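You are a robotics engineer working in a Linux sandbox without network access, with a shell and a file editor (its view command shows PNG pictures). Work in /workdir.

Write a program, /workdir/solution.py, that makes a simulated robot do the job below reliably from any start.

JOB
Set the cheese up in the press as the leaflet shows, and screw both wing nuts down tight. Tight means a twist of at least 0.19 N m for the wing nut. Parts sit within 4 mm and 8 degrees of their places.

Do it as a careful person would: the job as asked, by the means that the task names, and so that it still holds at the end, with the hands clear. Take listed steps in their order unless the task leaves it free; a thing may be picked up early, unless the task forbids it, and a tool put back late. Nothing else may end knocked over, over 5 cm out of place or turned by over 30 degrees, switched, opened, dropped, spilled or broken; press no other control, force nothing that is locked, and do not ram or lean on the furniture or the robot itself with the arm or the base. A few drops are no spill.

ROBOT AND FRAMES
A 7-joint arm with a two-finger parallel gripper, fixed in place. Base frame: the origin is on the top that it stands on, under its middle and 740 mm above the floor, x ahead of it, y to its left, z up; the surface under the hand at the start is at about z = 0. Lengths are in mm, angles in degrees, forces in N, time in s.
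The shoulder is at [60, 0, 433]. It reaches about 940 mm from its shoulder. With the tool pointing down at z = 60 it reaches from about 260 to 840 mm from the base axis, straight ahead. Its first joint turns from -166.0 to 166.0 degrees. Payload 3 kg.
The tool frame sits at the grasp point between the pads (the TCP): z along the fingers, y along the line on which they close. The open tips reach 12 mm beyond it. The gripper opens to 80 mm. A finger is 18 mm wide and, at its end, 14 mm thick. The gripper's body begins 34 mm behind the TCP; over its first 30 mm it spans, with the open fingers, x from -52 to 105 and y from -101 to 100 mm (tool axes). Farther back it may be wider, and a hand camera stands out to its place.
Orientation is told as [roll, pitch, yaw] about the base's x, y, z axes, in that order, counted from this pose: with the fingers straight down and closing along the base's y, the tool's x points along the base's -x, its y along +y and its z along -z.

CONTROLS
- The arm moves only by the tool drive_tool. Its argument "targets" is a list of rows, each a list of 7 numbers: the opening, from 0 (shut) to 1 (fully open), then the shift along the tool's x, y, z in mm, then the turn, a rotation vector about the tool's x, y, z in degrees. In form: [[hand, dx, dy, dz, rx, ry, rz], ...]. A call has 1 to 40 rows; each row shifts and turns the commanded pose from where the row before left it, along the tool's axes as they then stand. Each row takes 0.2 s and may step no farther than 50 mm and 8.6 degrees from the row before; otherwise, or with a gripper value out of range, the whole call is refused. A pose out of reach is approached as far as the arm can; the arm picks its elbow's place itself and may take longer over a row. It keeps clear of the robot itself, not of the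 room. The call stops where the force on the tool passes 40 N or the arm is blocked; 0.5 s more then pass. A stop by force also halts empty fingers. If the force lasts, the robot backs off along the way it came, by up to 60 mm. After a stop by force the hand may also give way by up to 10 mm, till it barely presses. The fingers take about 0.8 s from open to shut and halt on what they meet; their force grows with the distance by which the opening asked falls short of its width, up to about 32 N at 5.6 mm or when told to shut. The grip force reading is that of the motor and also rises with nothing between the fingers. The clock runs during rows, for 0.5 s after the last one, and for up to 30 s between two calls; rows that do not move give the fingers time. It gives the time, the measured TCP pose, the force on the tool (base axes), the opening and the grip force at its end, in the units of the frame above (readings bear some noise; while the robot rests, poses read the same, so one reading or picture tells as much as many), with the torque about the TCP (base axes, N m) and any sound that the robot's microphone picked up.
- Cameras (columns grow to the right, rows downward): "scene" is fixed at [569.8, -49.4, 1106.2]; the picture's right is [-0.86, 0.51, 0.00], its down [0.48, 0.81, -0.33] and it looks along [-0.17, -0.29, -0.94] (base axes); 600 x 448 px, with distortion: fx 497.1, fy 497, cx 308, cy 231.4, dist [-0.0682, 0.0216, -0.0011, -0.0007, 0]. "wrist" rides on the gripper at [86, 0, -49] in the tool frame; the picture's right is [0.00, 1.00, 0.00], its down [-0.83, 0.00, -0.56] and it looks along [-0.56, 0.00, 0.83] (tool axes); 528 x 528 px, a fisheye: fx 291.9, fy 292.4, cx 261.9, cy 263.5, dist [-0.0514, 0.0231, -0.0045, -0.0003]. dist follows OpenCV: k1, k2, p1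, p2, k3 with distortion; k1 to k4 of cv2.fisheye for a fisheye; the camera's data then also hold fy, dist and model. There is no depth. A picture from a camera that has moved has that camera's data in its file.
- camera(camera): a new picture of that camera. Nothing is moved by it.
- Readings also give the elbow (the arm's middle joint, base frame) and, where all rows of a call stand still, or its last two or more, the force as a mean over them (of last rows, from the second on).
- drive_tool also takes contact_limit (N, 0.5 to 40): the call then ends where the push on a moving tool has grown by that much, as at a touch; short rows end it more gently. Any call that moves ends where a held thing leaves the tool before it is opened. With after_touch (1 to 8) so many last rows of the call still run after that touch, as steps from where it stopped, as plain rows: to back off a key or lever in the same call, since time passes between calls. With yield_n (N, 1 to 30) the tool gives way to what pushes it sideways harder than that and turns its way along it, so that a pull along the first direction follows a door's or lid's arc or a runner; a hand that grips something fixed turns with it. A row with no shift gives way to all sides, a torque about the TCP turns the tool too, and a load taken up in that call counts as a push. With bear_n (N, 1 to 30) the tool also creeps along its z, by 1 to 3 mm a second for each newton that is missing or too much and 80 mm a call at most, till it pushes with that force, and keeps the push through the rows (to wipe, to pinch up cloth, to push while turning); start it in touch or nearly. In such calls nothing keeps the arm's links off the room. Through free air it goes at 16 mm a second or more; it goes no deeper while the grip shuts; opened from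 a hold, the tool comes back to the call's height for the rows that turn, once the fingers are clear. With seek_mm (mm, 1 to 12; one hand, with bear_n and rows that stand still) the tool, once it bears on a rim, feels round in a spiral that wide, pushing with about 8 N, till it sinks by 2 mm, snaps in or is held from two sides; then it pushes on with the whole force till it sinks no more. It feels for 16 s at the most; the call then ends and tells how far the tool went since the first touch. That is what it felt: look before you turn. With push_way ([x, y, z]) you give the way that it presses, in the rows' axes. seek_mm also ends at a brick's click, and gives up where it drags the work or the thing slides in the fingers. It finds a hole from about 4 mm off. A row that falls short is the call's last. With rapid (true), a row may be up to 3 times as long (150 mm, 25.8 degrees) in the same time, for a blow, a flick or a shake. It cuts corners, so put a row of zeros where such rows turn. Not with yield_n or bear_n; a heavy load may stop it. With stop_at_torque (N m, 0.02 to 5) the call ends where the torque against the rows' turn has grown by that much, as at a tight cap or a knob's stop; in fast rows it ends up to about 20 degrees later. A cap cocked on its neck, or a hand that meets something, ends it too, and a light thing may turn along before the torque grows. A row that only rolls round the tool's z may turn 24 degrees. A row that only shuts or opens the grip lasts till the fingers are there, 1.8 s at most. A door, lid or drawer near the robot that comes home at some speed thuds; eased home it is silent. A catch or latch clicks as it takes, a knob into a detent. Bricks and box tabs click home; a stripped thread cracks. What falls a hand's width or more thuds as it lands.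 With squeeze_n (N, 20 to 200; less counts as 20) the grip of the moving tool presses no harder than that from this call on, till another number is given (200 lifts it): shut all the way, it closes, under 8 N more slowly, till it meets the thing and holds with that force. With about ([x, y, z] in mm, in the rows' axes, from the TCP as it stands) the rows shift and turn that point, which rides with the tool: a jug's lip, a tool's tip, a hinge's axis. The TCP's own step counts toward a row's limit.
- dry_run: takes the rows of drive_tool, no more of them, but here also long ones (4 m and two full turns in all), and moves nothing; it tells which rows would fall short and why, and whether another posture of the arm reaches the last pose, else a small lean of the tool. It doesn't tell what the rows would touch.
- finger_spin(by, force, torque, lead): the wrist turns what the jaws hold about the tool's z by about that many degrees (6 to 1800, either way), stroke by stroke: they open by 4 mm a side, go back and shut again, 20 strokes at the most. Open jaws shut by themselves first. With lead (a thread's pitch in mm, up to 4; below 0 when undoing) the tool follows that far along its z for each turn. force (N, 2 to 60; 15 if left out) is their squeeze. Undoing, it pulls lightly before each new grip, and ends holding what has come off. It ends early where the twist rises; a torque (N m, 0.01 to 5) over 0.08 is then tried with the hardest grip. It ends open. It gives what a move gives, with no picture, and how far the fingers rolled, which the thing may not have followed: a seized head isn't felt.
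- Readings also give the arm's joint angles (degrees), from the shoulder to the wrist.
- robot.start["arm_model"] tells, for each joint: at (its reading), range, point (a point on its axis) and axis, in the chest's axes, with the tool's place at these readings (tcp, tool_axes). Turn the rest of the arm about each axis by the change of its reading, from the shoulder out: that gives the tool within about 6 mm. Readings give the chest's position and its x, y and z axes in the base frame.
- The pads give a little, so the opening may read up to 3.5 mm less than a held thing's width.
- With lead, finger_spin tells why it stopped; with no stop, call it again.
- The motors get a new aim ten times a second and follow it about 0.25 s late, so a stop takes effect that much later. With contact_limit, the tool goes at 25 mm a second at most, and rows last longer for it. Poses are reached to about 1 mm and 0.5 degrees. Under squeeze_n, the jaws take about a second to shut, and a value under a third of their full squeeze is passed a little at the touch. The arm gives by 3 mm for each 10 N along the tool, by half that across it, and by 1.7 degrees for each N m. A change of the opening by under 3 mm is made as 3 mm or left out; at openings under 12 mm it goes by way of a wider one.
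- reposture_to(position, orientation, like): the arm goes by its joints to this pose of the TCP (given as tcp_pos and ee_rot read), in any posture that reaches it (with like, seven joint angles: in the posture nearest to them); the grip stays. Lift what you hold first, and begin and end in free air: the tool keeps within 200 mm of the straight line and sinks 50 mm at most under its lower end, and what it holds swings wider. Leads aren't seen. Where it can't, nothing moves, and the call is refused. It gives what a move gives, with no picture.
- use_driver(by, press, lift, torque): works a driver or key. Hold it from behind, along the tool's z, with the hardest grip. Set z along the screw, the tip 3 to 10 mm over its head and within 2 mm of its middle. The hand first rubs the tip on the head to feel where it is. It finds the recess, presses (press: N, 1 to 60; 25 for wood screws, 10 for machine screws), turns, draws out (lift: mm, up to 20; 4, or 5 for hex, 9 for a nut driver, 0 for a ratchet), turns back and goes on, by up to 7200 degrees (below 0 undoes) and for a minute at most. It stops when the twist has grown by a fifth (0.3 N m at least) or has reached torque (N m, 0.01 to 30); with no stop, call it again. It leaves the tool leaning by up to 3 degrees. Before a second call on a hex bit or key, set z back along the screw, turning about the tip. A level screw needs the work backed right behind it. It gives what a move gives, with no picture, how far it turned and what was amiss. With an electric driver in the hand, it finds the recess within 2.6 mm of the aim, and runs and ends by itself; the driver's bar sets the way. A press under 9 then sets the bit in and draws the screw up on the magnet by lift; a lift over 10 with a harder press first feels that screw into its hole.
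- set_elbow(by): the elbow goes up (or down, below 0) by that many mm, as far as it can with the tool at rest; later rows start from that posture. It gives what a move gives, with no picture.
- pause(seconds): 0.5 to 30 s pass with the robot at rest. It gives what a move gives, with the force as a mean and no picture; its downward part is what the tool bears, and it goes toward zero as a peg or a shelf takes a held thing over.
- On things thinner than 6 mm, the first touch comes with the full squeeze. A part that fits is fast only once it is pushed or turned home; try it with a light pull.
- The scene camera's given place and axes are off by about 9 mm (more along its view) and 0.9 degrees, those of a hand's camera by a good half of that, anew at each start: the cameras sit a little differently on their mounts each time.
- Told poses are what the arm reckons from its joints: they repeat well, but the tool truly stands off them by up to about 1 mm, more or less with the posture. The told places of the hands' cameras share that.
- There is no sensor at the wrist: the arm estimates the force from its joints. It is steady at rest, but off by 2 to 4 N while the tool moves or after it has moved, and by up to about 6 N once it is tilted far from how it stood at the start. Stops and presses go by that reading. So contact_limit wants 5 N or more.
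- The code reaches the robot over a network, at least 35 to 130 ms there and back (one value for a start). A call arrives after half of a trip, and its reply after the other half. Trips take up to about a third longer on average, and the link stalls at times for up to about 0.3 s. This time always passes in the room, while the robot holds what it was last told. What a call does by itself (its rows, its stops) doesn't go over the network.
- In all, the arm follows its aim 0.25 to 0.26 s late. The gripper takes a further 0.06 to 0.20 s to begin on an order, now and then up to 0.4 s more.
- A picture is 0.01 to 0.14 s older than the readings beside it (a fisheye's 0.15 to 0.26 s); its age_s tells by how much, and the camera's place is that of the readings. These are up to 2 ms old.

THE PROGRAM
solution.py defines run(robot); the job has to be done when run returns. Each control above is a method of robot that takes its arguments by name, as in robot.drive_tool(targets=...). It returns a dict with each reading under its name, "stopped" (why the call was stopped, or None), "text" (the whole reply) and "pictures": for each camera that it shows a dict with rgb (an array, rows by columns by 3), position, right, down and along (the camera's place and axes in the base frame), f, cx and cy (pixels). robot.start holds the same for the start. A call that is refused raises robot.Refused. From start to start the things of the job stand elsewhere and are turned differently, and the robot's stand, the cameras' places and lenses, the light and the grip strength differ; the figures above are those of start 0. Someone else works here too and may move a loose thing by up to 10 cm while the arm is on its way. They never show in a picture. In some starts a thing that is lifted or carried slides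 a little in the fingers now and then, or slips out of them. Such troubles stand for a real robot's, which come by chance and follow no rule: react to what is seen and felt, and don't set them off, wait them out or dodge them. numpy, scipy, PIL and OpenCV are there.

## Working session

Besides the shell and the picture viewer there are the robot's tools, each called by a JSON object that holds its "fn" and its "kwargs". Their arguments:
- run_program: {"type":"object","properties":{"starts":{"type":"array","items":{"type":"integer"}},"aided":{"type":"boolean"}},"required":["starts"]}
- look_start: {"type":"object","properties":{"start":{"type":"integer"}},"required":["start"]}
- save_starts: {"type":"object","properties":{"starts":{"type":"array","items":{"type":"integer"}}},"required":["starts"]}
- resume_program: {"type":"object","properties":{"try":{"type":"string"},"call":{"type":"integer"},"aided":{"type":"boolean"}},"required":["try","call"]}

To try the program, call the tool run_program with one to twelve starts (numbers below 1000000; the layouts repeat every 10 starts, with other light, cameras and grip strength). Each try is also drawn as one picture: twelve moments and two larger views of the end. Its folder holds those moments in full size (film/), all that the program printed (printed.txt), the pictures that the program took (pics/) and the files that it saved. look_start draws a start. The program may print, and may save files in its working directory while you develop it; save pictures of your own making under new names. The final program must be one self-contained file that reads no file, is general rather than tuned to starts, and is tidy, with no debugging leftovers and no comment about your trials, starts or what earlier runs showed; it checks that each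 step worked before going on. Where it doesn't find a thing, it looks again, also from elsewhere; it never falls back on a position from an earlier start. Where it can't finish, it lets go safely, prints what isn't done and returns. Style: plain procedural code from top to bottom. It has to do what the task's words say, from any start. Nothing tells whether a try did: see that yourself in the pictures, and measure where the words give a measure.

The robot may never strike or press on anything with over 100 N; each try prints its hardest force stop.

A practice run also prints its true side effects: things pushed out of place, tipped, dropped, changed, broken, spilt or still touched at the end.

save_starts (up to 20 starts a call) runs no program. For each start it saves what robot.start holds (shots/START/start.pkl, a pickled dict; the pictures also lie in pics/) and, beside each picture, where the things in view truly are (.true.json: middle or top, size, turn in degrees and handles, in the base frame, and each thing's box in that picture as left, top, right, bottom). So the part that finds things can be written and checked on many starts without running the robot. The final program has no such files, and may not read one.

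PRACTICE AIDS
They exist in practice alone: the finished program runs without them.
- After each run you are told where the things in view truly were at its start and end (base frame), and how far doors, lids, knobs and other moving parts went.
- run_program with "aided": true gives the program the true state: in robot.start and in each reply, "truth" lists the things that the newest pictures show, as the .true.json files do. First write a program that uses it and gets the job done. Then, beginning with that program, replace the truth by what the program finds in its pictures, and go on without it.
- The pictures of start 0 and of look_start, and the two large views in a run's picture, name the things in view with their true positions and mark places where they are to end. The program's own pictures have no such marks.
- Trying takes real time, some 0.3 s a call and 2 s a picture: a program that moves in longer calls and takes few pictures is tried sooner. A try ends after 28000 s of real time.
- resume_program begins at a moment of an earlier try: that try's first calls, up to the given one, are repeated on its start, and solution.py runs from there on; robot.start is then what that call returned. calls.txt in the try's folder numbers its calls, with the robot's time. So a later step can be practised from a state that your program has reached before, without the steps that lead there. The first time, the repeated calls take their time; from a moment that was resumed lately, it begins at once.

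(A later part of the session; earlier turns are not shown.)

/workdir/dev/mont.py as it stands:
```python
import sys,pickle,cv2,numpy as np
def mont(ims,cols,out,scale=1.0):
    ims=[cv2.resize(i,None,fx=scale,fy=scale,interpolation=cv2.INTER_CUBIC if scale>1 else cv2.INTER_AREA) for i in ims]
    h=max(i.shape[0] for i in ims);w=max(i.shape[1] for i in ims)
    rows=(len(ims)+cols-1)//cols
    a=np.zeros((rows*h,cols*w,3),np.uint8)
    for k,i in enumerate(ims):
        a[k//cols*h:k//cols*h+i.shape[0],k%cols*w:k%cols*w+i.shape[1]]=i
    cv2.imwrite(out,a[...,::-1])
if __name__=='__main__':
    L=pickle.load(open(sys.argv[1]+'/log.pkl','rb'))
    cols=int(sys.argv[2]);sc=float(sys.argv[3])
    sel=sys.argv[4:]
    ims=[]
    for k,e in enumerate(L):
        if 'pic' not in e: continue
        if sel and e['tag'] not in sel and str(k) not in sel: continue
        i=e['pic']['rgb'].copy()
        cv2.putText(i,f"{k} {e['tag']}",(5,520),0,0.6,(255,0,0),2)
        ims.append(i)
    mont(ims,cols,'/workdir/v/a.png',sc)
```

```bash
cd /workdir/dev; cat p2_see.py p3_find.py p4_track.py
```

```text
# ---------------------------------------------------------------- seeing

def view_of(reply, camera):
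    view = dict(reply["pictures"][camera])
    view["told"] = np.eye(4)
    view["told"][:3] = np.array([view["right"], view["down"], view["along"], view["position"]], float).T
    view["image"] = cv2.GaussianBlur(view["rgb"].astype(np.float32), (0, 0), 0.6)
    view.update(on_hand=camera == "wrist", tool=state["tool"], gap=state["gap"])
    return view


def look(camera="wrist"):
    """Take a picture with the arm at rest."""
    note(state["robot"].pause(seconds=0.5))
    return view_of(state["robot"].camera(camera=camera), camera)


def camera_of(view, mount=None):
    if not view["on_hand"]:
        return view["told"]
    return view["told"] @ (state["mount"] if mount is None else mount)


def project(view, points, mount=None):
    camera = camera_of(view, mount)
    x, y, z = np.moveaxis((points - camera[:3, 3]) @ camera[:3, :3], -1, 0)
    k = view["dist"]
    if view["model"] == "fisheye":
        r = np.hypot(x, y) + 1e-9
        angle = np.minimum(np.arctan2(r, z), 1.5)
        scale = angle * np.polyval([k[3], k[2], k[1], k[0], 1], angle ** 2) / r
        u, v = x * scale, y * scale
    else:
        x, y = (np.clip(c / np.maximum(z, 1), -1.2, 1.2) for c in (x, y))
        r = x * x + y * y
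        scale = np.polyval([k[4], k[1], k[0], 1], r)
        u = x * scale + 2 * k[2] * x * y + k[3] * (r + 2 * x * x)
        v = y * scale + 2 * k[3] * x * y + k[2] * (r + 2 * y * y)
    return np.stack([view["f"] * u + view["cx"], view["fy"] * v + view["cy"]], -1)


def sample(image, pixels):
    pixels = pixels.astype(np.float32)
    return cv2.remap(image, pixels[..., 0], pixels[..., 1], cv2.INTER_LINEAR)


def blocked(points, eye, boxes, tubes, shrink=0.4):
    """Which of the sight lines from the points to the eye pass through these solids."""
    ray = eye - points + 1e-9
    hit = np.zeros(points.shape[:-1], bool)
    for x, y, a, b, z0, z1 in boxes:
        low, high = np.array([x - a, y - b, z0]) + shrink, np.array([x + a, y + b, z1]) - shrink
        t0, t1 = (low - points) / ray, (high - points) / ray
        hit |= np.maximum(np.minimum(t0, t1).max(-1), 0) < np.minimum(np.maximum(t0, t1).min(-1), 1)
    for x, y, inner, outer, z0, z1 in tubes:
        t0, t1 = ((z - points[..., 2]) / ray[..., 2] for z in (z0 + shrink, z1 - shrink))
        first, last = np.maximum(np.minimum(t0, t1), 0), np.minimum(np.maximum(t0, t1), 1)
        flat, way = points[..., :2] - (x, y), ray[..., :2]
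        nearest = np.clip(-(flat * way).sum(-1) / (way * way).sum(-1), first, last)
        near, r0, r1 = (np.linalg.norm(flat + t[..., None] * way, axis=-1) for t in (nearest, first, last))
        hit |= (first < last) & (near < outer - shrink) & (np.maximum(r0, r1) > inner + shrink)
    return hit


def in_sight(view, points, things):
    """Which points lie in the picture, hidden neither by the hand nor by any of the things."""
    pixels = project(view, points)
    size = np.array(view["rgb"].shape[1::-1])
    seen = ((pixels > 4) & (pixels < size - 5)).all(-1)
    eye = camera_of(view)[:3, 3]
    solids = [(frame, BOXES.get(kind_of(name), []), TUBES.get(kind_of(name), []))
              for name, frame in things.items() if name != "leaflet"]
    if view["on_hand"]:
        seen &= np.linalg.norm(pixels - (view["cx"], view["cy"]), axis=-1) < 284
        half = view["gap"] / 2
        hand = [(0, 0, 25, 105, -110, -31)]
        for side in (-1, 1):
            hand += [(0, side * (half + 8), 10, 7.5, -12, 13), (0, side * (half + 17), 13, 14, -36, -8)]
        solids.append((view["tool"], hand, []))
    for frame, boxes, tubes in solids:
        back = inverse(frame)
        seen &= ~blocked(carry(back, points), carry(back, eye), boxes, tubes)
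    return seen


LEAFLET = np.array([(-210, -96, 0), (210, -96, 0), (210, 96, 265), (-210, 96, 265)])
WING = [(9, 3.5), (21.8, 9), (25.8, 20), (22.5, 27), (15, 26.2), (8, 14)]
NUT_PARTS = [np.vstack([ring(0, 0, 0, 12, 3), ring(0, 0, 14, 9.5, 3)])[:, :3]] + [
    np.array([(side * x, y, z) for x, z in WING for y in (-2.25, 2.25)]) for side in (-1, 1)]


def silhouette(parts, eye):
    """The outer contour, seen from eye, of a thing that is made of convex parts."""
    axes = np.linalg.svd(eye[None])[2]

    def flat(points):
        local = (points - eye) @ axes.T
        return (100 * local[:, 1:] / local[:, :1]).astype(np.float32)

    loops = [part[cv2.convexHull(flat(part), returnPoints=False)[:, 0]] for part in parts]
    edges = []
    for loop in loops:
        edge = np.vstack([segment(a, b, 1.2) for a, b in zip(loop, np.roll(loop, 1, 0))])
        others = [flat(other) for other in loops if other is not loop]
        edges.append(edge[[all(cv2.pointPolygonTest(other, tuple(spot), True) < -0.3 for other in others)
                           for spot in flat(edge[:, :3])]])
    return np.vstack(edges)


def outline(kind, eye):
    """The edges of a thing that stand out when seen from eye: points, each with its direction."""
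    edges = []

    def rim(x, y, z, radius, facing, spacing):
        """facing: 1 keeps the half toward the eye, -1 the other half, 0 all of it."""
        edge = ring(x, y, z, radius, spacing)
        outward = (edge[:, :2] - (x, y)) / radius
        edges.append(edge[facing * ((eye[:2] - edge[:, :2]) * outward).sum(1) >= 0])

    def flanks(x, y, radius, z0, z1, spacing):
        reach = np.linalg.norm(eye[:2] - (x, y))
        if reach > 1.5 * radius:
            for side in (-1, 1):
                foot = (x, y, 0) + radius * unit(heading(eye[:2] - (x, y))
                                                 + side * np.degrees(np.arccos(radius / reach)))
                edges.append(segment(foot + (0, 0, z0), foot + (0, 0, z1), spacing))

    if kind in ("press", "bar", "board"):
        _, _, a, b, _, top = BOXES[kind][0]
        edge = rectangle(0, 0, a, b, top, 6 if kind == "press" else 3)
        outward = np.c_[edge[:, 4], -edge[:, 3]]
        if kind == "press":
            edge[((eye[:2] - edge[:, :2]) * outward).sum(1) > 0, 2] = 0
        edges.append(edge)
    if kind == "press":
        for x in (-ROD_X, ROD_X):
            flanks(x, 0, 5, 60, ROD_TOP - 4, 6)
            rim(x, 0, ROD_TOP - 0.7, 4.8, -1, 1.5)
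    elif kind == "bar":
        for x in (-ROD_X, ROD_X):
            rim(x, 0, 24, 6, 0, 1)
    elif kind in ("pan", "mould", "spring"):
        _, _, inner, outer, _, top = TUBES[kind][0]
        spacing = outer / 15
        rim(0, 0, top, outer, -1, spacing)
        rim(0, 0, top, inner, 0 if kind == "spring" else 1, spacing)
        rim(0, 0, 0, 59.5 if kind == "mould" else outer, 1, spacing)
        flanks(0, 0, outer, 30 if kind == "mould" else 0, top, spacing)
        if kind == "pan":
            rim(0, 0, 4.2, 64.8, -1, spacing)
    elif kind == "follower":
        rim(0, 0, 60, 18.8, 0, 2)
        rim(0, 0, 14, 47, 0, 3)
        rim(0, 0, 1, 47, 1, 3)
        flanks(0, 0, 18.8, 18, 58, 3)
    elif kind == "cheese":
        rim(0, 0, 41, 50, -1, 4)
        rim(0, 0, 3, 50, 1, 4)
    elif kind == "nut":
        edges.append(silhouette(NUT_PARTS, eye))
    elif kind == "leaflet":
        edges += [segment(a, b, 10) for a, b in zip(LEAFLET, np.roll(LEAFLET, 1, 0))]
    return np.vstack(edges)


def visible_edges(name, frame, view):
    edges = outline(kind_of(name), carry(inverse(frame), camera_of(view)[:3, 3]))
    things = {**world, name: frame}
    if kind_of(name) == "nut":
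        del things[name]
    if state["grip"] and state["grip"][0] != name:
        things[state["grip"][0]] = view["tool"] @ state["grip"][1]
    return edges[in_sight(view, carry(frame, edges[:, :3]), things)]


def edge_profiles(view, frame, edges, offsets):
    """Where the edges fall in the picture, their normals, and the contrast at offsets along those."""
    pixels = project(view, carry(frame, edges[:, :3]))
    along = project(view, carry(frame, edges[:, :3] + 0.2 * edges[:, 3:])) - pixels
    along /= np.linalg.norm(along, axis=1)[:, None] + 1e-9
    normal = np.c_[-along[:, 1], along[:, 0]]
    spots = pixels[:, None] + offsets[:, None] * normal[:, None]
    step = sum(sign * sample(view["image"], spots + (sign * 0.5 * normal + aside * along)[:, None])
               for sign in (-1, 1) for aside in (-1, 0, 1))
    return pixels, normal, np.linalg.norm(step, axis=2) / 3


def match_edges(view, frame, edges, reach):
    """The picture's edge next to each edge point: its place, its normal and whether there is one."""
    offsets = np.arange(-reach - 0.5, reach + 0.6, 0.5)
    pixels, normal, contrast = edge_profiles(view, frame, edges, offsets)
    peak = (contrast[:, 1:-1] >= contrast[:, :-2]) & (contrast[:, 1:-1] > contrast[:, 2:])
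    best = np.argmax(peak * contrast[:, 1:-1] * np.exp(-0.5 * (offsets[1:-1] / reach) ** 2), axis=1)
    rows = np.arange(len(edges))
    before, top, after = (contrast[rows, best + i] for i in range(3))
    offset = offsets[best + 1] + 0.25 * np.clip((before - after) / (before - 2 * top + after - 1e-9), -1, 1)
    return pixels + offset[:, None] * normal, normal, peak[rows, best] & (top > 6)


def nudge(change):
    frame = np.eye(4)
    frame[:3, :3] = cv2.Rodrigues(np.radians(change[3:]))[0]
    frame[:3, 3] = change[:3]
    return frame


# How far (x, y, z, and turns about them) a pose may be expected to lie from its first guess.
STANDING = (20, 20, 0, 0, 0, 10)
STACKED = (20, 20, 10, 5, 5, 10)


def fit(name, guess, views, spread=STANDING, reaches=(5, 3, 2, 1.5), calibrate=False, near=None):
    """Fit a thing's outline to the pictures. Returns its pose and the share of edge points that agree.

    With calibrate, the wrist camera's place on its mount is fitted too. With near, only the edges
    close to that point of the thing count.
    """
    spread = np.r_[spread, np.array([8, 8, 8, 1, 1, 1]) * calibrate]
    spread[5] *= kind_of(name) not in ROUND
    first_mount = state["mount"]
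    change = np.zeros(12)
    share = 0.0
    for reach in reaches:
        frame = guess @ nudge(spread[:6] * change[:6])
        matches, count = [], 0
        for view in views:
            edges = visible_edges(name, frame, view)
            if near is not None:
                edges = edges[np.linalg.norm(edges[:, :3] - near, axis=1) < 45]
            count += len(edges)
            if len(edges):
                spots, normal, found = match_edges(view, frame, edges, reach)
                matches.append((view, edges[found, :3], spots[found], normal[found]))
        if sum(len(match[1]) for match in matches) < 10:
            return guess, 0.0

        def misfit(values):
            frame = guess @ nudge(spread[:6] * values[:6])
            mount = first_mount @ nudge(spread[6:] * values[6:])
            return np.concatenate([((project(view, carry(frame, points), mount) - spots) * normal).sum(1)
                                   for view, points, spots, normal in matches] + [0.5 * values])

        result = least_squares(misfit, change, loss="cauchy", f_scale=max(0.4, reach / 4), max_nfev=25)
        change = result.x
        state["mount"] = first_mount @ nudge(spread[6:] * change[6:])
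        share = (abs(result.fun[:-12]) < 0.8).sum() / max(count, 50 if near is None else 15)
    return guess @ nudge(spread[:6] * change[:6]), share


def fit_near(name, guess, view, spread, pivot=None):
    """The best of several fits, begun to all sides of the guess as seen from a pivot."""
    pivot = guess if pivot is None else pivot
    starts = [np.zeros(6)] + [side * 0.8 * step for step in np.diag(spread) if step.max() > 2 for side in (-1, 1)]
    fits = [fit(name, pivot @ nudge(start) @ inverse(pivot) @ guess, [view], spread, reaches)
            for start in starts for reaches in ((3, 2, 1.5), (10, 6, 4, 2.5, 1.5))]
    return max(fits, key=lambda found: found[1] - 0.004 * np.linalg.norm(turn_between(guess, found[0])))


# ---------------------------------------------------------------- finding

# A thing's tint, as the logarithms of red over green and of blue over green.
TINTS = {"press": (0.38, -0.3), "pan": (0.04, -0.04), "mould": (0, -0.07), "follower": (0.09, -0.27),
         "bar": (0.46, -0.4), "board": (0.42, -0.38), "leaflet": (0, -0.05), "spring": (-0.42, 0.5),
         "nut": (0.42, -0.65), "cheese": (0.15, -0.58)}
TABLE_TINT = np.array([0.14, -0.22])
# The share of its outline that has to agree with the picture for a thing to count as seen.
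SURE = {"press": 0.42, "pan": 0.5, "mould": 0.45, "follower": 0.55, "bar": 0.55, "board": 0.5,
        "leaflet": 0.3, "spring": 0.5, "nut": 0.5, "cheese": 0.45}


def tint_of(colours):
    logs = np.log(colours + 8)
    return logs[..., ::2] - logs[..., 1:2]


def stencil(kind):
    """The level edges by which a thing is searched for, the search's cell size and its step of turn."""
    if kind == "press":
        return [rectangle(0, 0, 129.3, 84.5, 31, 3), rectangle(0, 0, 129.3, 84.5, 0, 6)], 4, 3
    if kind == "bar":
        return [rectangle(0, 0, 124.8, 20.8, 24, 4)] + [ring(x, 0, 24, 6, 1) for x in (-ROD_X, ROD_X)], 2.5, 2
    if kind == "board":
        return [rectangle(0, 0, 85, 60, BOARD_TOP - 2, 3)], 3, 3
    if kind == "leaflet":
        return [segment(*LEAFLET[:2], 8)] + [segment((x, -77, 28), (x, -57, 28), 1.5) for x in (-210, 210)], 4, 2
    if kind == "nut":
        wings = [rectangle(x, 0, 7, 2.3, 22, 1.5) for x in (-19, 19)]
        return [ring(0, 0, 14, 9.5, 2), ring(0, 0, 0, 12, 3)] + wings, 1, 8
    rings = {"pan": [(20, 67.5)], "mould": [(85, 52), (0, 59.5)], "follower": [(14, 47), (60, 18.8)],
             "spring": [(36, 12), (36, 6.4)], "cheese": [(41, 50), (3, 50)]}[kind]
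    return [ring(0, 0, z, radius, radius / 16) for z, radius in rings], min(2.5, rings[0][1] / 10), 360


def edge_map(kind, view, points):
    """Edges next to a thing's tint on a level grid, as complex numbers of twice the normal's angle."""
    seen = cv2.erode(in_sight(view, points, {}).astype(np.uint8), np.ones((5, 5)))
    image = cv2.GaussianBlur(sample(view["image"], project(view, points)), (0, 0), 0.8)
    alike = np.exp(-((tint_of(image) - TINTS[kind]) ** 2).sum(2) / 0.2 ** 2)
    slope = cv2.Sobel(image, -1, 1, 0) + 1j * cv2.Sobel(image, -1, 0, 1)
    edges = (slope ** 2).sum(2) / ((abs(slope) ** 2).sum(2) + 80.0 ** 2)
    return seen * cv2.dilate(cv2.blur(alike, (3, 3)), np.ones((7, 7))) * edges


def search(kind, views, around, radius, count):
    """The likeliest poses of a thing that stands at the height of around and within radius of it."""
    edges, cell, step = stencil(kind)
    edges = np.vstack(edges)
    half = int((radius + np.linalg.norm(edges[:, :2], axis=1).max()) / cell) + 3
    size = cv2.getOptimalDFTSize(2 * half)
    steps = (np.arange(size) - half) * cell
    grid = np.stack(np.broadcast_arrays(steps, steps[:, None], 0), -1)
    layers = {z: fft2(sum(edge_map(kind, view, grid + around + (0, 0, z)) for view in views).astype(np.complex64))
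              for z in set(edges[:, 2])}
    best, best_turn = np.zeros((size, size)), np.zeros((size, size))
    for turn in range(0, 360 if kind == "leaflet" else 180, step):
        spots = np.round(carry(pose(yaw=turn), edges[:, :3]) / cell).astype(int)
        normals = -((edges[:, 3] + 1j * edges[:, 4]) * np.exp(1j * np.radians(turn))) ** 2
        total = 0
        for z, layer in layers.items():
            marks, mine = np.zeros((size, size), np.complex64), edges[:, 2] == z
            np.add.at(marks, (spots[mine, 1], spots[mine, 0]), normals[mine])
            total = total + layer * fft2(marks).conj()
        score = ifft2(total).real / len(edges)
        best_turn[score > best] = turn
        best = np.maximum(best, score)
    best[np.linalg.norm(grid, axis=2) > radius] = 0
    poses = []
    for _ in range(count):
        spot = np.unravel_index(best.argmax(), best.shape)
        poses.append((pose(grid[spot] + around, best_turn[spot]), best[spot]))
        best[np.linalg.norm(grid - grid[spot], axis=2) < 10 * cell] = 0
    return poses


def tint_at(views, frame, edges):
    points = carry(frame, edges[:, :3])
    tints = np.vstack([tint_of(sample(view["image"], project(view, points)[None])[0])[in_sight(view, points, {})]
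                       for view in views])
    return np.median(tints, axis=0) if len(tints) > 10 else np.full(2, np.nan)


def stands_out(kind, frame, views):
    """Whether a straight-edged thing at this pose differs in tint from the table round it as it should."""
    if kind == "leaflet":
        inside, outside = segment((-200, -88, 11), (200, 0, 132), 8), segment((-200, -115, 0), (200, -115, 0), 8)
    elif kind in ("press", "bar", "board"):
        _, _, a, b, _, top = BOXES[kind][0]
        inside, outside = rectangle(0, 0, a - 8, b - 8, top, 8), rectangle(0, 0, a + 25, b + 25, 0, 8)
    else:
        return True
    inside, outside = tint_at(views, frame, inside), tint_at(views, frame, outside)
    contrast = TINTS[kind] - TABLE_TINT
    return (inside - outside) @ contrast > 0.5 * contrast @ contrast and abs(outside - TABLE_TINT).max() < 0.2


def is_free(name, frame):
    """Whether a thing at this pose would be clear of all the other things."""
    body = carry(frame, hull_points(kind_of(name)) * 0.8 + (0, 0, 3))
    return room_at(body, ignore=[name] + riders_of(name)).min() > -1


def riders_of(name):
    """The things that stand on the press or on the peg board."""
    if name not in ("press", "board") or name not in world:
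        return []
    return [other for other, frame in world.items() if other != name and frame[2, 3] > 5
            and distance_to(name, carry(inverse(world[name]), np.r_[frame[:2, 3], 5])) < 0]


def find(name, views, around, radius):
    """Search the pictures for an upright thing at the height of around. Returns its pose, or None."""
    kind, found = kind_of(name), []
    for guess, score in search(kind, views, np.asarray(around, float), radius, 5):
        if score > 0.1 and is_free(name, guess) and stands_out(kind, guess, views):
            frame, share = fit(name, guess, views, reaches=(5, 3, 2, 1.5))
            if share > SURE[kind]:
                found.append((score * share, frame))
    return max(found, key=lambda entry: entry[0])[1] if found else None
# ---------------------------------------------------------------- keeping track

def settle(name, frame):
    """Note a thing's new pose; what stands on it has gone along."""
    if name in ("press", "board") and name in world:
        if frame[:3, 0] @ world[name][:3, 0] < 0:
            frame = frame @ pose(yaw=180)
        for rider in riders_of(name):
            world[rider] = frame @ inverse(world[name]) @ world[rider]
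    world[name] = frame


def recognise(name, views, around, radius):
    frame = find(name, views, around, radius)
    if frame is not None:
        settle(name, frame)
    return frame is not None


def ground_at(place):
    """The height of what a thing at this place would stand on."""
    for name, top in (("board", BOARD_TOP), ("press", DECK)):
        if name in world and distance_to(name, carry(inverse(world[name]), np.r_[place[:2], 5])) < 0:
            return top
    return 0.0


def look_down_on(place):
    """A picture of a place from the lowest spot above it that has room for the arm."""
    distance, bearing = from_shoulder(place)
    goals = [posture_for(hand_pose(polar(max(distance, 230), bearing, z), bearing + 180), folded=True)
             for z in (130, 170, 210) if distance < 400]
    goals += [posture_for(hand_pose(polar(np.clip(distance, 315, 720), bearing, z), bearing))
              for z in (200, 260, 320, 380)]
    travel(next((q for q in goals if q is not None and swing_clearance(q, q) > 15), None))
    return look()


def circle_press():
    """Four pictures from above the press that together show the whole work place."""
    middle = pose(world["press"][:3, 3], from_shoulder(world["press"][:3, 3])[1])
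    views = []
    for yaw, place in ((0, (20, 40, 320)), (-85, (40, 0, 300)), (90, (-40, 20, 290)), (170, (-70, -20, 290))):
        travel(posture_for(middle @ hand_pose(place, yaw)))
        views.append(look())
    return views


def find_press():
    """Find the press, and by it the wrist camera's true place. Returns the pictures taken round it."""
    hints = [find("press", [view_of(state["robot"].start, camera)], polar(400, 0, 0), 700)
             for camera in ("wrist", "scene")]
    move(raised(state["tool"], max(0, 320 - state["tool"][2, 3])))
    places = [hint[:3, 3] for hint in hints if hint is not None] + [polar(450, way, 0) for way in (-20, 30, -60)]
    for place in places:
        distance, bearing = from_shoulder(place)
        travel(posture_for(hand_pose(polar(np.clip(distance, 400, 550), bearing, 340), bearing)))
        frame = find("press", [look()], place, 400)
        if frame is not None:
            outward = frame[:3, 0] @ unit(from_shoulder(frame[:3, 3])[1]) > 0
            world["press"] = frame @ pose(yaw=0 if outward else 180)
            views = circle_press()
            world["press"], share = fit("press", world["press"], views, reaches=(12, 8, 5, 3, 2, 1.5), calibrate=True)
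            if share > 0.6:
                return views
            del world["press"]
            state["mount"] = np.eye(4)
    raise Trouble("the press was not found")


def survey():
    views = find_press()
    for name in ("mould", "follower", "pan", "bar", "board", "leaflet"):
        recognise(name, views, world["press"][:3, 3], 600)
    if "leaflet" not in world:
        recognise("leaflet", [look("scene")], world["press"][:3, 3], 600)
    state["table"] = cv2.convexHull(np.float32([frame[:2, 3] for frame in world.values()]))
    if "bar" in world:
        for name in ("cheese 1", "cheese 2"):
            recognise(name, views, world["bar"][:3, 3], 400)


def search_for(name):
    """Look for a thing where it was last seen, and then all round the press."""
    small = kind_of(name) in ("spring", "nut")
    if small and name not in world:
        if "board" not in world:
            search_for("board")
        views = [look_down_on(world["board"][:3, 3])]
        if not recognise("board", views, world["board"][:3, 3], 140):
            search_for("board")
        for other in ("spring 1", "spring 2", "nut 1", "nut 2"):
            if other not in world:
                recognise(other, views, raised(world["board"], BOARD_TOP)[:3, 3], 90)
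        if name in world:
            return
    last = world.pop(name, world.get("board") if small else None)
    for near in (True, False):
        if near and last is None:
            continue
        place = (last if near else world["press"])[:3, 3]
        views = [look_down_on(place)] if near else circle_press()
        for level in (0.0, BOARD_TOP, DECK):
            frame = find(name, views, np.r_[place[:2], level], 220 if near else 450 if small else 650)
            if frame is not None and ground_at(frame[:3, 3]) == level:
                world[name] = frame
                return
    raise Trouble(f"the {kind_of(name)} was not found")


def check_press(view):
    """The press's pose as this picture shows it. If it has been moved, it is noted and measured anew."""
    was = world["press"]
    frame, share = fit("press", was, [view], (3, 3, 0, 0, 0, 1))
    if share > 0.45 and np.linalg.norm((frame - was) * (100, 0, 0, 1)) < 4:
        return frame
    views = circle_press()
    if not recognise("press", views, was[:3, 3], 300):
        raise Trouble("the press is not seen")
    raise Trouble("the press had to be measured anew")
```

```bash
cd /workdir/dev; cat p5_parts.py p6_nuts.py p7_run.py
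```

```text
# ---------------------------------------------------------------- picking up

# How high above its foot a part is gripped, and how wide it is there.
GRIPS = {"pan": (16, 3.6), "mould": (76, 4.6), "follower": (48, 37.2), "bar": (19, 41.8),
         "spring": (26, 23.5), "nut": (16, 20.4)}
RIMS = {"pan": 67.2, "mould": 51.0}


def grasps(kind, frame):
    """Upright hand poses that grip a part so that it can be put in its place."""
    centre = frame[:3, 3] + GRIPS[kind][0] * frame[:3, 2]
    if kind in RIMS:
        return [hand_pose(centre + RIMS[kind] * unit(yaw + side), yaw)
                for yaw in range(0, 360, 15) for side in (-90, 90)]
    if kind in ROUND:
        return [hand_pose(centre, yaw) for yaw in range(0, 360, 15)]
    along = heading(frame[:3, 0])
    return [hand_pose(centre - (38 if kind == "bar" else 0) * unit(yaw), yaw) for yaw in (along, along + 180)]


def awkward_grasps(kind, frame):
    """Hand poses that only serve to draw a part out: leaning for a far one, at an end for the bar."""
    centre = frame[:3, 3] + (0, 0, GRIPS[kind][0])
    if kind == "bar":
        along = heading(frame[:3, 0])
        return [hand_pose(centre - out * unit(yaw), yaw) for yaw in (along, along + 180) for out in (-70, 70, 105)]
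    bearing = from_shoulder(centre)[1]
    if kind in RIMS:
        return [hand_pose(centre + RIMS[kind] * unit(bearing + side * (90 + aside)), bearing + side * aside, lean)
                for side in (-1, 1) for aside in (0, 15, 30, 45) for lean in (15, 30)]
    return [hand_pose(centre, bearing, lean) @ pose((0, 0, -short))
            for lean, short in ((15, 0), (23, 0), (31, 0), (31, 4), (35, 8))]


def roomiest(hands, opening, ignore, top=90):
    """The hand pose that leaves most room on its way down, with the joint angles at the top of that way."""
    options = []
    for hand, folded in itertools.product(hands, (False, True)):
        if folded and from_shoulder(hand[:3, 3])[0] > 380:
            continue
        joints, cost = posture_for(hand, folded), (tilt_of(hand) / 20) ** 2
        for rise in (0, top / 2, top):
            joints = None if joints is None else joints_for(raised(hand, rise), joints)
            room = np.zeros(1) if joints is None else room_for(joints, opening, ignore)
            if room.min() < 2:
                break
            cost += np.exp(-room / 8).sum() + 0.3 * np.exp(-abs(state["arm"]["range"].T - joints) / 8).sum()
        else:
            options.append((cost + abs(joints - state["joints"]).max() / 400, hand, joints))
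    return min(options, key=lambda option: option[0])[1:] if options else None


def holds():
    width = GRIPS[kind_of(state["grip"][0])][1]
    return 0.4 * width < state["gap"] < 1.15 * width + 2


def grip(name):
    """Grip a part after a last look from just above. False if it had to be gripped awkwardly."""
    kind = kind_of(name)
    opening = GRIPS[kind][1] + 23
    if name not in world:
        search_for(name)
    for _ in range(5):
        was = world[name]
        for ways in (grasps, awkward_grasps):
            choice = roomiest(ways(kind, was), opening, [name])
            if choice:
                break
        else:
            raise Trouble(f"the {kind} cannot be reached")
        travel(choice[1])
        views = [look()]
        if name in riders_of("board"):
            recognise("board", views, world["board"][:3, 3], 140)
        if not recognise(name, views, world[name][:3, 3], 30) and not recognise(name, views, was[:3, 3], 140):
            search_for(name)
        elif np.linalg.norm(world[name][:3, 3] - was[:3, 3]) < 8:
            hand = min(ways(kind, world[name]), key=lambda other: np.linalg.norm((other - choice[0]) * (99, 99, 99, 1)))
            if np.linalg.norm(turn_between(hand, choice[0])) < 10:
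                break
    else:
        raise Trouble(f"the {kind} does not stay where it is seen")
    set_opening(opening)
    move(raised(hand, 50))
    if feel_to(hand, 5) and state["tool"][2, 3] > hand[2, 3] + 3:
        raise Trouble(f"the fingers met something above the {kind}")
    set_opening(0)
    state["grip"] = (name, inverse(state["tool"]) @ pose(world.pop(name)[:3, 3], heading(hand[:3, 1]) - 90))
    if not holds():
        raise Trouble(f"the fingers did not close on the {kind}")
    return ways is grasps


def release():
    name, offset = state["grip"]
    set_opening(state["gap"] + 16)
    world[name], state["grip"] = state["tool"] @ offset, None


def level_shifts():
    """Poses, nearest first, to which the hand can carry its load level and straight above the table."""
    ways = {way: state["joints"] for way in range(0, 360, 20)}
    for length in range(0, 200, 20):
        reached = []
        for way, joints in list(ways.items()):
            hand = shifted(state["tool"], length * unit(way))
            ways[way] = joints = joints_for(hand, joints)
            room = 0 if joints is None else room_for(joints, state["gap"], grip=state["grip"]).min()
            foot = (hand @ state["grip"][1])[:2, 3]
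            if length and (room < 8 or cv2.pointPolygonTest(state["table"], tuple(foot), True) < -40):
                del ways[way]
            elif joints is not None:
                reached.append((room_for(joints, state["gap"], grip=state["grip"], floor=-99).min(), hand, joints))
        for _, hand, joints in sorted(reached, key=lambda entry: -entry[0]):
            yield hand, joints


def rises_freely(hand, joints):
    for rise in range(15, 106, 15):
        joints = joints_for(raised(hand, rise), joints)
        if joints is None or room_for(joints, state["gap"], grip=state["grip"]).min() < 12:
            return False
    return True


def set_down():
    """Lower what is held onto what lies below, let go and draw the hand up."""
    name = state["grip"][0]
    foot = (state["tool"] @ state["grip"][1])[:3, 3]
    feel_to(raised(state["tool"], ground_at(foot) - foot[2] - 4), 3)
    release()
    world[name] = pose(np.r_[foot[:2], ground_at(foot)], heading(world[name][:3, 0]))
    move(raised(state["tool"], 60), 15)


def draw_out(name):
    """Carry an awkwardly gripped part to where it can be gripped well, and set it down there."""
    kind = kind_of(name)
    move(raised(state["tool"], 12), 5)
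    for hand, _ in level_shifts():
        there = raised(hand, -12) @ state["grip"][1]
        nearer = shifted(there, 15 * unit(from_shoulder(there[:3, 3])[1]))
        if all(roomiest(grasps(kind, frame), GRIPS[kind][1] + 35, []) for frame in (there, nearer)):
            move(hand, 15)
            return set_down()
    raise Trouble(f"there is no free spot for the {kind}")


def pick_up(name):
    if not grip(name):
        draw_out(name)
        if not grip(name):
            raise Trouble(f"the {kind_of(name)} is still out of reach")
    foot = (state["tool"] @ state["grip"][1])[2, 3]
    move(raised(state["tool"], 15), 5)
    if name == "bar" and foot < 20:
        move(next((hand for hand, joints in level_shifts() if rises_freely(hand, joints)), state["tool"]), 15)
    top = SEATS[kind_of(name)][1] + 12 if foot > 20 else 110 if name == "bar" else 85
    move(raised(state["tool"], max(0, top - foot - 15)), 20)


# ---------------------------------------------------------------- putting in place

# The height of a part's foot in its place, and the height from which it is led straight down.
SEATS = {"pan": (DECK, 50), "mould": (DECK + PAN_FLOOR, 60), "follower": (DECK + PAN_FLOOR + CURD_TOP, 127),
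         "bar": (148, ROD_TOP + 4), "spring": (172, ROD_TOP + 4), "nut": (209, ROD_TOP + 4)}
# From where, in tool axes and counted from the way in, the camera sees the rod's tip beside the part.
ASIDE = {"bar": (-45, 0, -16), "spring": (-65, 0, -10), "nut": (-65, 0, -12)}


def rod_of(name):
    """The tip, in the press's frame, of the rod that a part is aimed at."""
    return np.array([ROD_X if name.endswith("1") else -ROD_X, 0, ROD_TOP])


def place_of(name, press, z=0.0, turn=0.0):
    """A part's pose at height z over its place in the press, turned against the press by turn."""
    return press @ pose(rod_of(name) * (kind_of(name) in ("spring", "nut"), 0, 0) + (0, 0, z), turn)


def hand_for(place, z):
    return raised(place, z) @ inverse(state["grip"][1])


def held_height():
    return (state["tool"] @ state["grip"][1])[2, 3]


def check_grip(view):
    """Measure how the part lies in the hand."""
    name, offset = state["grip"]
    guess = view["tool"] @ offset
    frame, share = fit_near(name, guess, view, (5, 5, 4, 4, 4, 0) if name in RIMS else (4, 1, 4, 0, 6, 1),
                            pose(view["tool"][:3, 3], heading(guess[:3, 0])))
    if share < 0.4:
        raise Trouble(f"the {kind_of(name)} is not seen in the hand as it should be")
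    state["grip"] = (name, inverse(view["tool"]) @ frame)


def aim(name):
    """Bring the held part exactly above its way in. Returns the pose on the table right under it."""
    kind, press = kind_of(name), world["press"]
    seat, entry = SEATS[kind]
    if kind == "nut":
        turns = [from_shoulder(place_of(name, press)[:3, 3])[1] + 165 - heading(press[:3, 0])]
    else:
        turns = [0] if kind == "bar" else range(0, 360, 15)
    hands = [hand_for(place_of(name, press, turn=turn), seat) for turn in turns]
    choice = roomiest(hands, GRIPS[kind][1] + 16, [], entry - seat + 30)
    if not choice:
        raise Trouble(f"the hand has no room to put the {kind} in")
    turn = next(turn for turn, hand in zip(turns, hands) if hand is choice[0])
    spot = raised(choice[0], entry - seat) @ pose(ASIDE.get(kind, (0, 0, -12)))
    if np.linalg.norm(state["tool"][:3] - spot[:3]) > 90 or np.linalg.norm(turn_between(state["tool"], spot)) > 20:
        travel(joints_for(raised(spot, 15), choice[1]))
    move(spot)
    view = look()
    check_grip(view)
    check_press(view)
    if kind in ASIDE:
        frame, share = fit("press", press, [view], (2, 2, 0, 0, 0, 0), near=rod_of(name))
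        press = frame if share > 0.5 else press
    place = place_of(name, press, turn=turn)
    if kind == "follower":
        place[:2, 3] = (place[:2, 3] + world["mould"][:2, 3]) / 2
    move(hand_for(place, entry + 8))
    move_exactly(hand_for(place, entry))
    return place


def lead_in(name, place):
    """Lower the aimed part to its seat."""
    kind = kind_of(name)
    seat = SEATS[kind][0]
    if kind in ("bar", "spring") and feel_to(hand_for(place, ROD_TOP - 8), 1.0):
        raise Trouble(f"the {kind} missed its rod")
    feel_to(hand_for(place, seat + 0.5 if kind == "spring" else seat - 4), 3.0)
    if held_height() > seat + (9 if kind == "spring" else 3):
        raise Trouble(f"the {kind} stopped short of its place")


def check_seat(name):
    """Look whether a part that has been let go sits in its place."""
    kind = kind_of(name)
    view = look()
    press = check_press(view)
    place = place_of(name, press, SEATS[kind][0])
    frame, share = fit_near(name, pose(place[:3, 3], heading(world[name][:3, 0])), view,
                            (3, 3, 5, 0, 0, 0) if kind == "spring" else (5, 5, 3, 2, 2, 1))
    off = frame[:3, 3] - place[:3, 3]
    world[name] = frame
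    if share < SURE[kind] or np.linalg.norm(off[:2]) > 3.5 or abs(off[2]) > 9 or tilt_of(frame) > 7:
        raise Trouble(f"the {kind} does not sit in its place")
    world[name] = world["press"] @ inverse(press) @ pose(np.r_[frame[:2, 3], place[2, 3]], heading(frame[:3, 0]))


def back_off():
    """After a mishap: let go of what is not held well, and draw the hand up."""
    note(state["robot"].pause(seconds=0.5))
    if state["grip"] and not holds():
        name = state["grip"][0]
        release()
        foot = world[name][:3, 3]
        world[name] = pose(np.r_[foot[:2], ground_at(foot)], heading(world[name][:3, 0]))
    rise = SEATS[kind_of(state["grip"][0])][1] + 12 - held_height() if state["grip"] else 60
    drive(rows_to(raised(state["tool"], np.clip(rise, 0, 90)), 10), contact_limit=20)


def put_in(name):
    """Fetch a part and put it in its place; after a mishap, try again."""
    for _ in range(6):
        try:
            if not state["grip"]:
                pick_up(name)
            place = aim(name)
            if kind_of(name) == "nut":
                return start_thread(name, place)
            lead_in(name, place)
            release()
            move(raised(state["tool"], 100 if name != "bar" else 110), 20)
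            return check_seat(name)
        except Trouble as trouble:
            print(f"Trying again: {trouble}.")
            back_off()
    raise Trouble(f"the {kind_of(name)} could not be put in its place")


# ---------------------------------------------------------------- the wing nuts

PITCH = 1.5
NUT_GRIP = GRIPS["nut"][0]
WINGS_CLEAR = 64.0


def winding(place):
    """How far the hand is turned back from pointing away from the shoulder."""
    return wrap(heading(state["tool"][:3, 1]) - 90 - from_shoulder(place)[1] - 60) + 60


def roll(angle, rate, pitch=0.0, **options):
    """Turn the hand about its own axis, clockwise from above. Returns why it stopped, or None."""
    count = int(abs(angle) / rate) + 1
    return drive([[0, 0, pitch * angle / 360 / count, 0, 0, angle / count]] * count, **options)


def start_thread(name, place):
    """Set the aimed nut on its rod, turn it into the thread and try it with a light pull."""
    if not feel_to(hand_for(place, ROD_TOP - 8), 0.7):
        raise Trouble("the nut did not meet its rod")
    roll(240, 15, bear_n=5)
    if not holds() or not drive([[0, 0, -0.7, 0, 0, 0]] * 8, contact_limit=7):
        raise Trouble("the nut did not take the thread")
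    release()
    world[name] = place @ pose((0, 0, ROD_TOP - 3), -240)
    state["turned"][name] = 240.0
    set_opening(WINGS_CLEAR)
    move(raised(state["tool"], 40))


def sight_nut(name):
    """Come above a nut on its rod and measure the rod's place and the nut's height and turn."""
    nut = world[name]
    set_opening(WINGS_CLEAR)
    bearing = from_shoulder(nut[:3, 3])[1]
    spot = hand_pose(nut[:3, 3] + (0, 0, 75), bearing + 30) @ pose((-35, 0, 0))
    if state["tool"][2, 3] < ROD_TOP + 45:
        move(raised(state["tool"], 45))
    travel(posture_for(spot))
    view = look()
    check_press(view)
    frame, share = fit(name, world[name], [view], (2, 2, 3, 0, 0, 10), (8, 5, 3, 2, 1.5))
    if share < SURE["nut"]:
        raise Trouble("a nut is not seen on its rod")
    return frame


def take_hold(name):
    """Wind the open hand back as far as the wings allow, and shut it on the nut's hub."""
    place = world[name][:3, 3]
    bearing = from_shoulder(place)[1]
    back = (heading(world[name][:3, 0]) - bearing) % 180
    hand = hand_pose(place + (0, 0, NUT_GRIP), bearing + back)
    set_opening(WINGS_CLEAR)
    roll(winding(place) - back, 24)
    if state["tool"][2, 3] > hand[2, 3] + 10:
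        move(raised(hand, 30))
        if feel_to(hand, 5):
            raise Trouble("the fingers met something above a nut")
    move(hand)
    set_opening(0)
    if state["gap"] < 12:
        raise Trouble("the fingers did not close on a nut")


def stroke(name, rate, torque):
    """Turn the gripped nut on to the end of the hand's range. True if the twist stopped it."""
    place, first = world[name][:3, 3], state["tool"][:3, 3]
    before = winding(place)
    stopped = roll(before + 45, rate, PITCH, stop_at_torque=torque)
    turned = before - winding(place)
    state["turned"][name] += turned
    world[name] = raised(world[name], -PITCH * turned / 360) @ pose(yaw=-turned)
    if turned > 150:
        world[name][:2, 3] += 0.5 * ((first + state["tool"][:3, 3]) / 2 - place)[:2]
    return bool(stopped)


def is_tight():
    """Ease off and turn on again, twice: a tight nut stops the hand each time within a few degrees."""
    for _ in range(2):
        roll(-3, 1.5)
        if not roll(14, 1.0, stop_at_torque=0.42):
            return False
    return True


def screw_down(name):
    """Run a nut down quickly, meet its seat slowly and tighten it."""
    sight_nut(name)
    take_hold(name)
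    for _ in range(40):
        quick = state["turned"][name] + winding(world[name][:3, 3]) + 45 < 1850
        if not stroke(name, *((15, 0.55) if quick else (2.5, 0.5))):
            if state["turned"][name] > 3000:
                break
            take_hold(name)
        else:
            before = winding(world[name][:3, 3])
            if is_tight():
                set_opening(WINGS_CLEAR)
                return
            world[name] = world[name] @ pose(yaw=winding(world[name][:3, 3]) - before)
            if winding(world[name][:3, 3]) < -40:
                take_hold(name)
    raise Trouble("a nut does not come tight")


# ---------------------------------------------------------------- the job

def run(robot):
    begin(robot)
    state["turned"] = {}
    survey()
    for name in ("pan", "mould", "follower", "bar", "spring 1", "spring 2", "nut 1", "nut 2"):
        put_in(name)
    for name in ("nut 2", "nut 1"):
        screw_down(name)
        sight_nut(name)
    move(raised(state["tool"], 60))
```

```bash
cd /workdir/dev; cat devhook.py off.py empty.py drop1.py
```

```text
import pickle as _pk, time as _time, os as _os, inspect as _ins, functools as _ft
np.set_printoptions(precision=1, suppress=True, linewidth=200)
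_log = open('log.txt', 'w')
def L(*a):
    print('%6.1f' % (state.get('t') or 0), *a, file=_log, flush=True)
_print = print
def print(*a, **k):
    _print(*a, **k)
    if 'file' not in k: L('PRINT', *a)
def fmt(frame):
    return 'p=%s rpy=%s' % (frame[:3, 3], Rotation.from_matrix(frame[:3, :3]).as_euler('xyz', degrees=True))
NV = [0]; LIMIT = [950]
_look = look
def look(camera="wrist", tag=""):
    v = _look(camera)
    v['truth'] = state.get('pic_truth')
    e = {k: x for k, x in v.items() if k != 'image'}
    e.update(tag=tag or _ins.stack()[1].function, world=dict(world), grip=state['grip'], mount=state['mount'], t=state.get('t'), joints=state['joints'], call=state.get('calls'),
             state={k: v for k, v in state.items() if k not in ('robot', 'reply', 'pic_truth')})
    v['k'] = NV[0]; NV[0] += 1
    _pk.dump(e, open('view%03d.pkl' % v['k'], 'wb'))
    L('look', v['k'], e['tag'], fmt(v['tool'] @ DOWN), 'gap', v['gap'])
    return v
_view_of = view_of
def view_of(reply, camera):
    state['pic_truth'] = reply.get('truth')
    return _view_of(reply, camera)
_note = note
def note(reply):
    state['t'] = reply['t']; state['reply'] = reply
    if reply['t'] > LIMIT[0]: raise SystemExit('time limit')
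    for l in reply['text'].split('\n'):
        if 'sound' in l or 'heard' in l or 'microphone' in l: L('   SOUND', l)
    return _note(reply)
def show(tag):
    r = state['reply']
    L(f"{tag}: p={r['tcp_pos']} rot={r['ee_rot']} F={r['contact_force']} T={r['torque']} gap={r['finger_gap']} q={np.round(r['joint angles']).astype(int).tolist()}", (r['stopped'] or '')[:90])
NAMES={'press base':'press','whey pan':'pan','cheese mould':'mould','wooden follower':'follower','press bar':'bar','press spring':'spring','wing nut':'nut','peg board':'board','leaflet':'leaflet','small farm cheese':'cheese'}
def true_of(kind, frame, view):
    c = [o for o in view.get('truth') or [] if NAMES.get(o['name']) == kind]
    if not c: return ''
    o = min(c, key=lambda o: np.hypot(o['centre'][0] - frame[0, 3], o['centre'][1] - frame[1, 3]))
    return 'TRUE %s foot %s yaw %s tilt %s' % (o['centre'], o['foot_top_z'][0], o['yaw'], o['tilt'])
_fit = fit
def fit(name, guess, views, *a, **k):
    f, s = _fit(name, guess, views, *a, **k)
    who = _ins.stack()[1].function
    if who not in ('find', 'fit_near', '<listcomp>'):
        d = inverse(guess) @ f
        L('  fit', who, name, 'near' if k.get('near') is not None else '', fmt(f), '%.2f' % s, 'change', fmt(d), true_of(kind_of(name), f, views[0]))
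    else: state.setdefault('shares', []).append(round(s, 2))
    return f, s
_fit_near = fit_near
def fit_near(name, guess, view, *a, **k):
    f, s = _fit_near(name, guess, view, *a, **k)
    L('  fit_near', _ins.stack()[1].function, name, fmt(f), '%.2f' % s, 'change', fmt(inverse(guess) @ f), true_of(kind_of(name), f, view))
    return f, s
_find = find
def find(name, views, around, radius):
    state['shares'] = []
    f = _find(name, views, around, radius)
    L('  find', name, radius, 'NONE' if f is None else fmt(f), *state['shares'], '' if f is None else true_of(kind_of(name), f, views[0]))
    return f
_drive = drive
def drive(rows, **o):
    s = _drive(rows, **o)
    if s or o: show('   drive %s %d %s' % (_ins.stack()[1].function, len(rows), o))
    return s
_set_opening = set_opening
def set_opening(w):
    _set_opening(w); show('   opening %.0f' % w)
_travel = travel
def travel(goal):
    _travel(goal); show('   travelled')
_swing = swing
def swing(joints, splits=4):
    _swing(joints, splits)
    if splits < 4: L('      split', splits)
def _traced(f):
    @_ft.wraps(f)
    def g(*a, **k):
        L('>', f.__name__, *[x for x in a if isinstance(x, (str, int, float))], state.get('turned') or '')
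        return f(*a, **k)
    return g
for _n in 'put_in pick_up grip draw_out aim lead_in check_seat back_off start_thread screw_down sight_nut stroke is_tight search_for'.split():
    if _n in globals(): globals()[_n] = _traced(globals()[_n])
def from_view(robot, path):
    v = _pk.load(open(path, 'rb'))
    world.clear(); world.update(v['world']); state.clear(); state.update(v['state']); state['robot'] = robot
    if 'tcp_pos' in robot.start: note(robot.start)
"""offline helpers"""
import pickle,json,glob,sys,time
import numpy as np
np.set_printoptions(precision=2,suppress=True,linewidth=200)
for f in sorted(glob.glob('/workdir/dev/p[0-9]_*.py')):
    exec(compile(open(f).read(),f,'exec'))
from mont import mont
NAMES={'press base':'press','whey pan':'pan','cheese mould':'mould','wooden follower':'follower','press bar':'bar','press spring':'spring','wing nut':'nut','peg board':'board','leaflet':'leaflet'}
def truth_world(things):
    W={}
    for o in things:
        n=NAMES.get(o['name'])
        if not n: continue
        if n in('spring','nut'):
            n=n+(' 2' if n+' 1' in W else ' 1')
        W[n]=pose([o['centre'][0],o['centre'][1],o['foot_top_z'][0]],o['yaw'])
    return W
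def layout(i):
    W={}
    for k in (i%10,i%10+10):
        for c in ('wrist','scene'):
            w=truth_world(json.load(open(f'/workdir/shots/{k}/pics/000_{c}.true.json'))['things'])
            if c=='scene' or True:
                for n in w:
                    if c=='scene' or n.split()[0] not in('spring','nut'): W[n]=w[n]
    return W
class Fake:
    def __init__(s,i): s.start=pickle.load(open(f'/workdir/shots/{i}/start.pkl','rb'))
def setup(i):
    begin(Fake(i)); world.update(layout(i))
def run_dir(n): return sorted(glob.glob('/workdir/runs/%03d_*'%n))[0] if isinstance(n,int) else n
def load(n,k,apply=True):
    v=pickle.load(open(run_dir(n)+'/view%03d.pkl'%k,'rb'))
    v['image']=cv2.GaussianBlur(v['rgb'].astype(np.float32),(0,0),0.6); v['k']=k
    if apply:
        world.clear(); world.update(v['world']); state.update(grip=v['grip'],mount=v['mount'],tool=v['tool'],gap=v['gap'],joints=v['joints'])
    return v
def nviews(n): return len(glob.glob(run_dir(n)+'/view*.pkl'))
def fmt(frame):
    return 'p=%s rpy=%s' % (frame[:3, 3], Rotation.from_matrix(frame[:3, :3]).as_euler('xyz', degrees=True))
def draw(v,items=None,sc=1.0,box=None,label=True):
    im=cv2.resize(v['rgb'],None,fx=sc,fy=sc,interpolation=cv2.INTER_CUBIC)
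    if items is None:
        items={n:f for n,f in world.items() if n not in('stand','leaflet')}
        if state.get('grip'): items[state['grip'][0]]=v['tool']@state['grip'][1]
    for n,f in items.items():
        e=visible_edges(n,f,v)
        for u in project(v,carry(f,e[:,:3])):
            cv2.circle(im,tuple(int(a) for a in ((u+.5)*sc-.5)*16),12,(0,255,0),-1,cv2.LINE_AA,4)
    if box: im=im[int(box[1]*sc):int(box[3]*sc),int(box[0]*sc):int(box[2]*sc)].copy()
    if label: cv2.putText(im,f"{v['k']} {v['tag']}",(5,im.shape[0]-8),0,0.6,(255,0,0),2)
    return im
def sheet(n,ks,cols=3,sc=1.0,box=None,overlay=True):
    ims=[]
    for k in ks:
        v=load(n,k); ims.append(draw(v,None if overlay else {},sc,box))
    mont(ims,cols,'/workdir/v/a.png')
if 'arm' not in state: begin(Fake(0))
def survey(i,run=18):
    d='/workdir/runs/%03d_start%d'%(run,i)
    V=[load(d,k) for k in range(nviews(d))]
    T={}
    for v in V:
        for n,f in truth_world(v['truth'] or []).items():
            if kind_of(n) not in('nut','spring') or v['tag']=='board': T[n]=f
    return V,T


def carry_goal(name):
    kind, press = kind_of(name), world["press"]
    seat, entry = SEATS[kind]
    turns = [from_shoulder(place_of(name, press)[:3, 3])[1] + 165 - heading(press[:3, 0])] if kind == "nut" else [0] if kind == "bar" else range(0, 360, 15)
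    hands = [hand_for(place_of(name, press, turn=turn), seat) for turn in turns]
    choice = roomiest(hands, GRIPS[kind][1] + 16, [], entry - seat + 30)
    spot = raised(choice[0], entry - seat) @ pose(ASIDE.get(kind, (0, 0, -12)))
    return joints_for(raised(spot, 15), choice[1])

def drop_on_way(name, rng, lo=0.05, hi=0.95):
    route = [state["joints"]] + route_to(carry_goal(name))
    L('route', [(arm_at(q)[2][:3, 3].round().tolist()) for q in route])
    lens = np.array([abs(b - a).max() + 30 for a, b in zip(route, route[1:])])
    s = rng.uniform(lo, hi) * lens.sum()
    for a, b, l in zip(route, route[1:], lens):
        if s > l: swing(b); s -= l; continue
        f = s / l
        q = a + (b - a) * f
        swing(q)
        way = arm_at(a + (b - a) * min(1, f + 0.3))[2][:3, 3] - state["tool"][:3, 3]
        way *= min(1, 70 / (np.linalg.norm(way) + 1e-9))
        step = (way / 2) @ state["tool"][:3, :3]
        state["opening"] = 80.0
        note(state["robot"].drive_tool(targets=[[1.0, *map(float, step), 0, 0, 0]] * 2))
        break
    foot = (state["tool"] @ state["grip"][1])[:3, 3]
    L('DROP', name, foot, 'tilt', round(tilt_of(state["tool"])))
    state["grip"] = None
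    note(state["robot"].pause(seconds=3))
    return foot

def run(robot):
    begin(robot); state["turned"] = {}
    rng = np.random.default_rng(int(abs(robot.start["pictures"]["wrist"]["f"]) * 1000) % 100000)
    survey()
    for name in ("spring 1", "nut 1", "spring 2", "nut 2", "bar", "follower", "mould", "pan"):
        try:
            pick_up(name)
            foot = drop_on_way(name, rng)
            drive(rows_to(raised(state["tool"], 40), 20), contact_limit=20)
            d, b = from_shoulder(foot)
            found = []
            for z, yaw, side in ((330, 0, 0), (290, 170, 0), (290, 80, 6)):
                travel(posture_for(hand_pose(polar(np.clip(d, 340, 650), b + side, z), b + yaw)))
                v = look(tag='fallen ' + name)
                found += [o for o in v['truth'] if NAMES.get(o['name']) == kind_of(name)]
            v = look('scene', tag='fallen ' + name)
            found += [o for o in v['truth'] if NAMES.get(o['name']) == kind_of(name)]
            seen = state.setdefault('seen', set())
            for o in found:
                key = (o['name'], *np.round(np.array(o['centre']) / 4))
                if key not in seen and not any(np.hypot(*(np.array(o['centre'][:2]) - f[:2, 3])) < 4 for n, f in world.items() if kind_of(n) == kind_of(name)):
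                    seen.add(key); L('LANDED', name, o['centre'], 'tilt', o['tilt'], 'yaw', o['yaw'], o['foot_top_z'], 'moved', round(np.hypot(*(np.array(o['centre'][:2]) - foot[:2]))))
                    if kind_of(name) in ('bar', 'follower', 'mould', 'pan'): world[name] = pose([*o['centre'][:2], o['foot_top_z'][0]], o['yaw'])
        except Trouble as t:
            print(name, t)
            if state["grip"]: release()
            drive(rows_to(raised(state["tool"], 60), 20), contact_limit=20)
```

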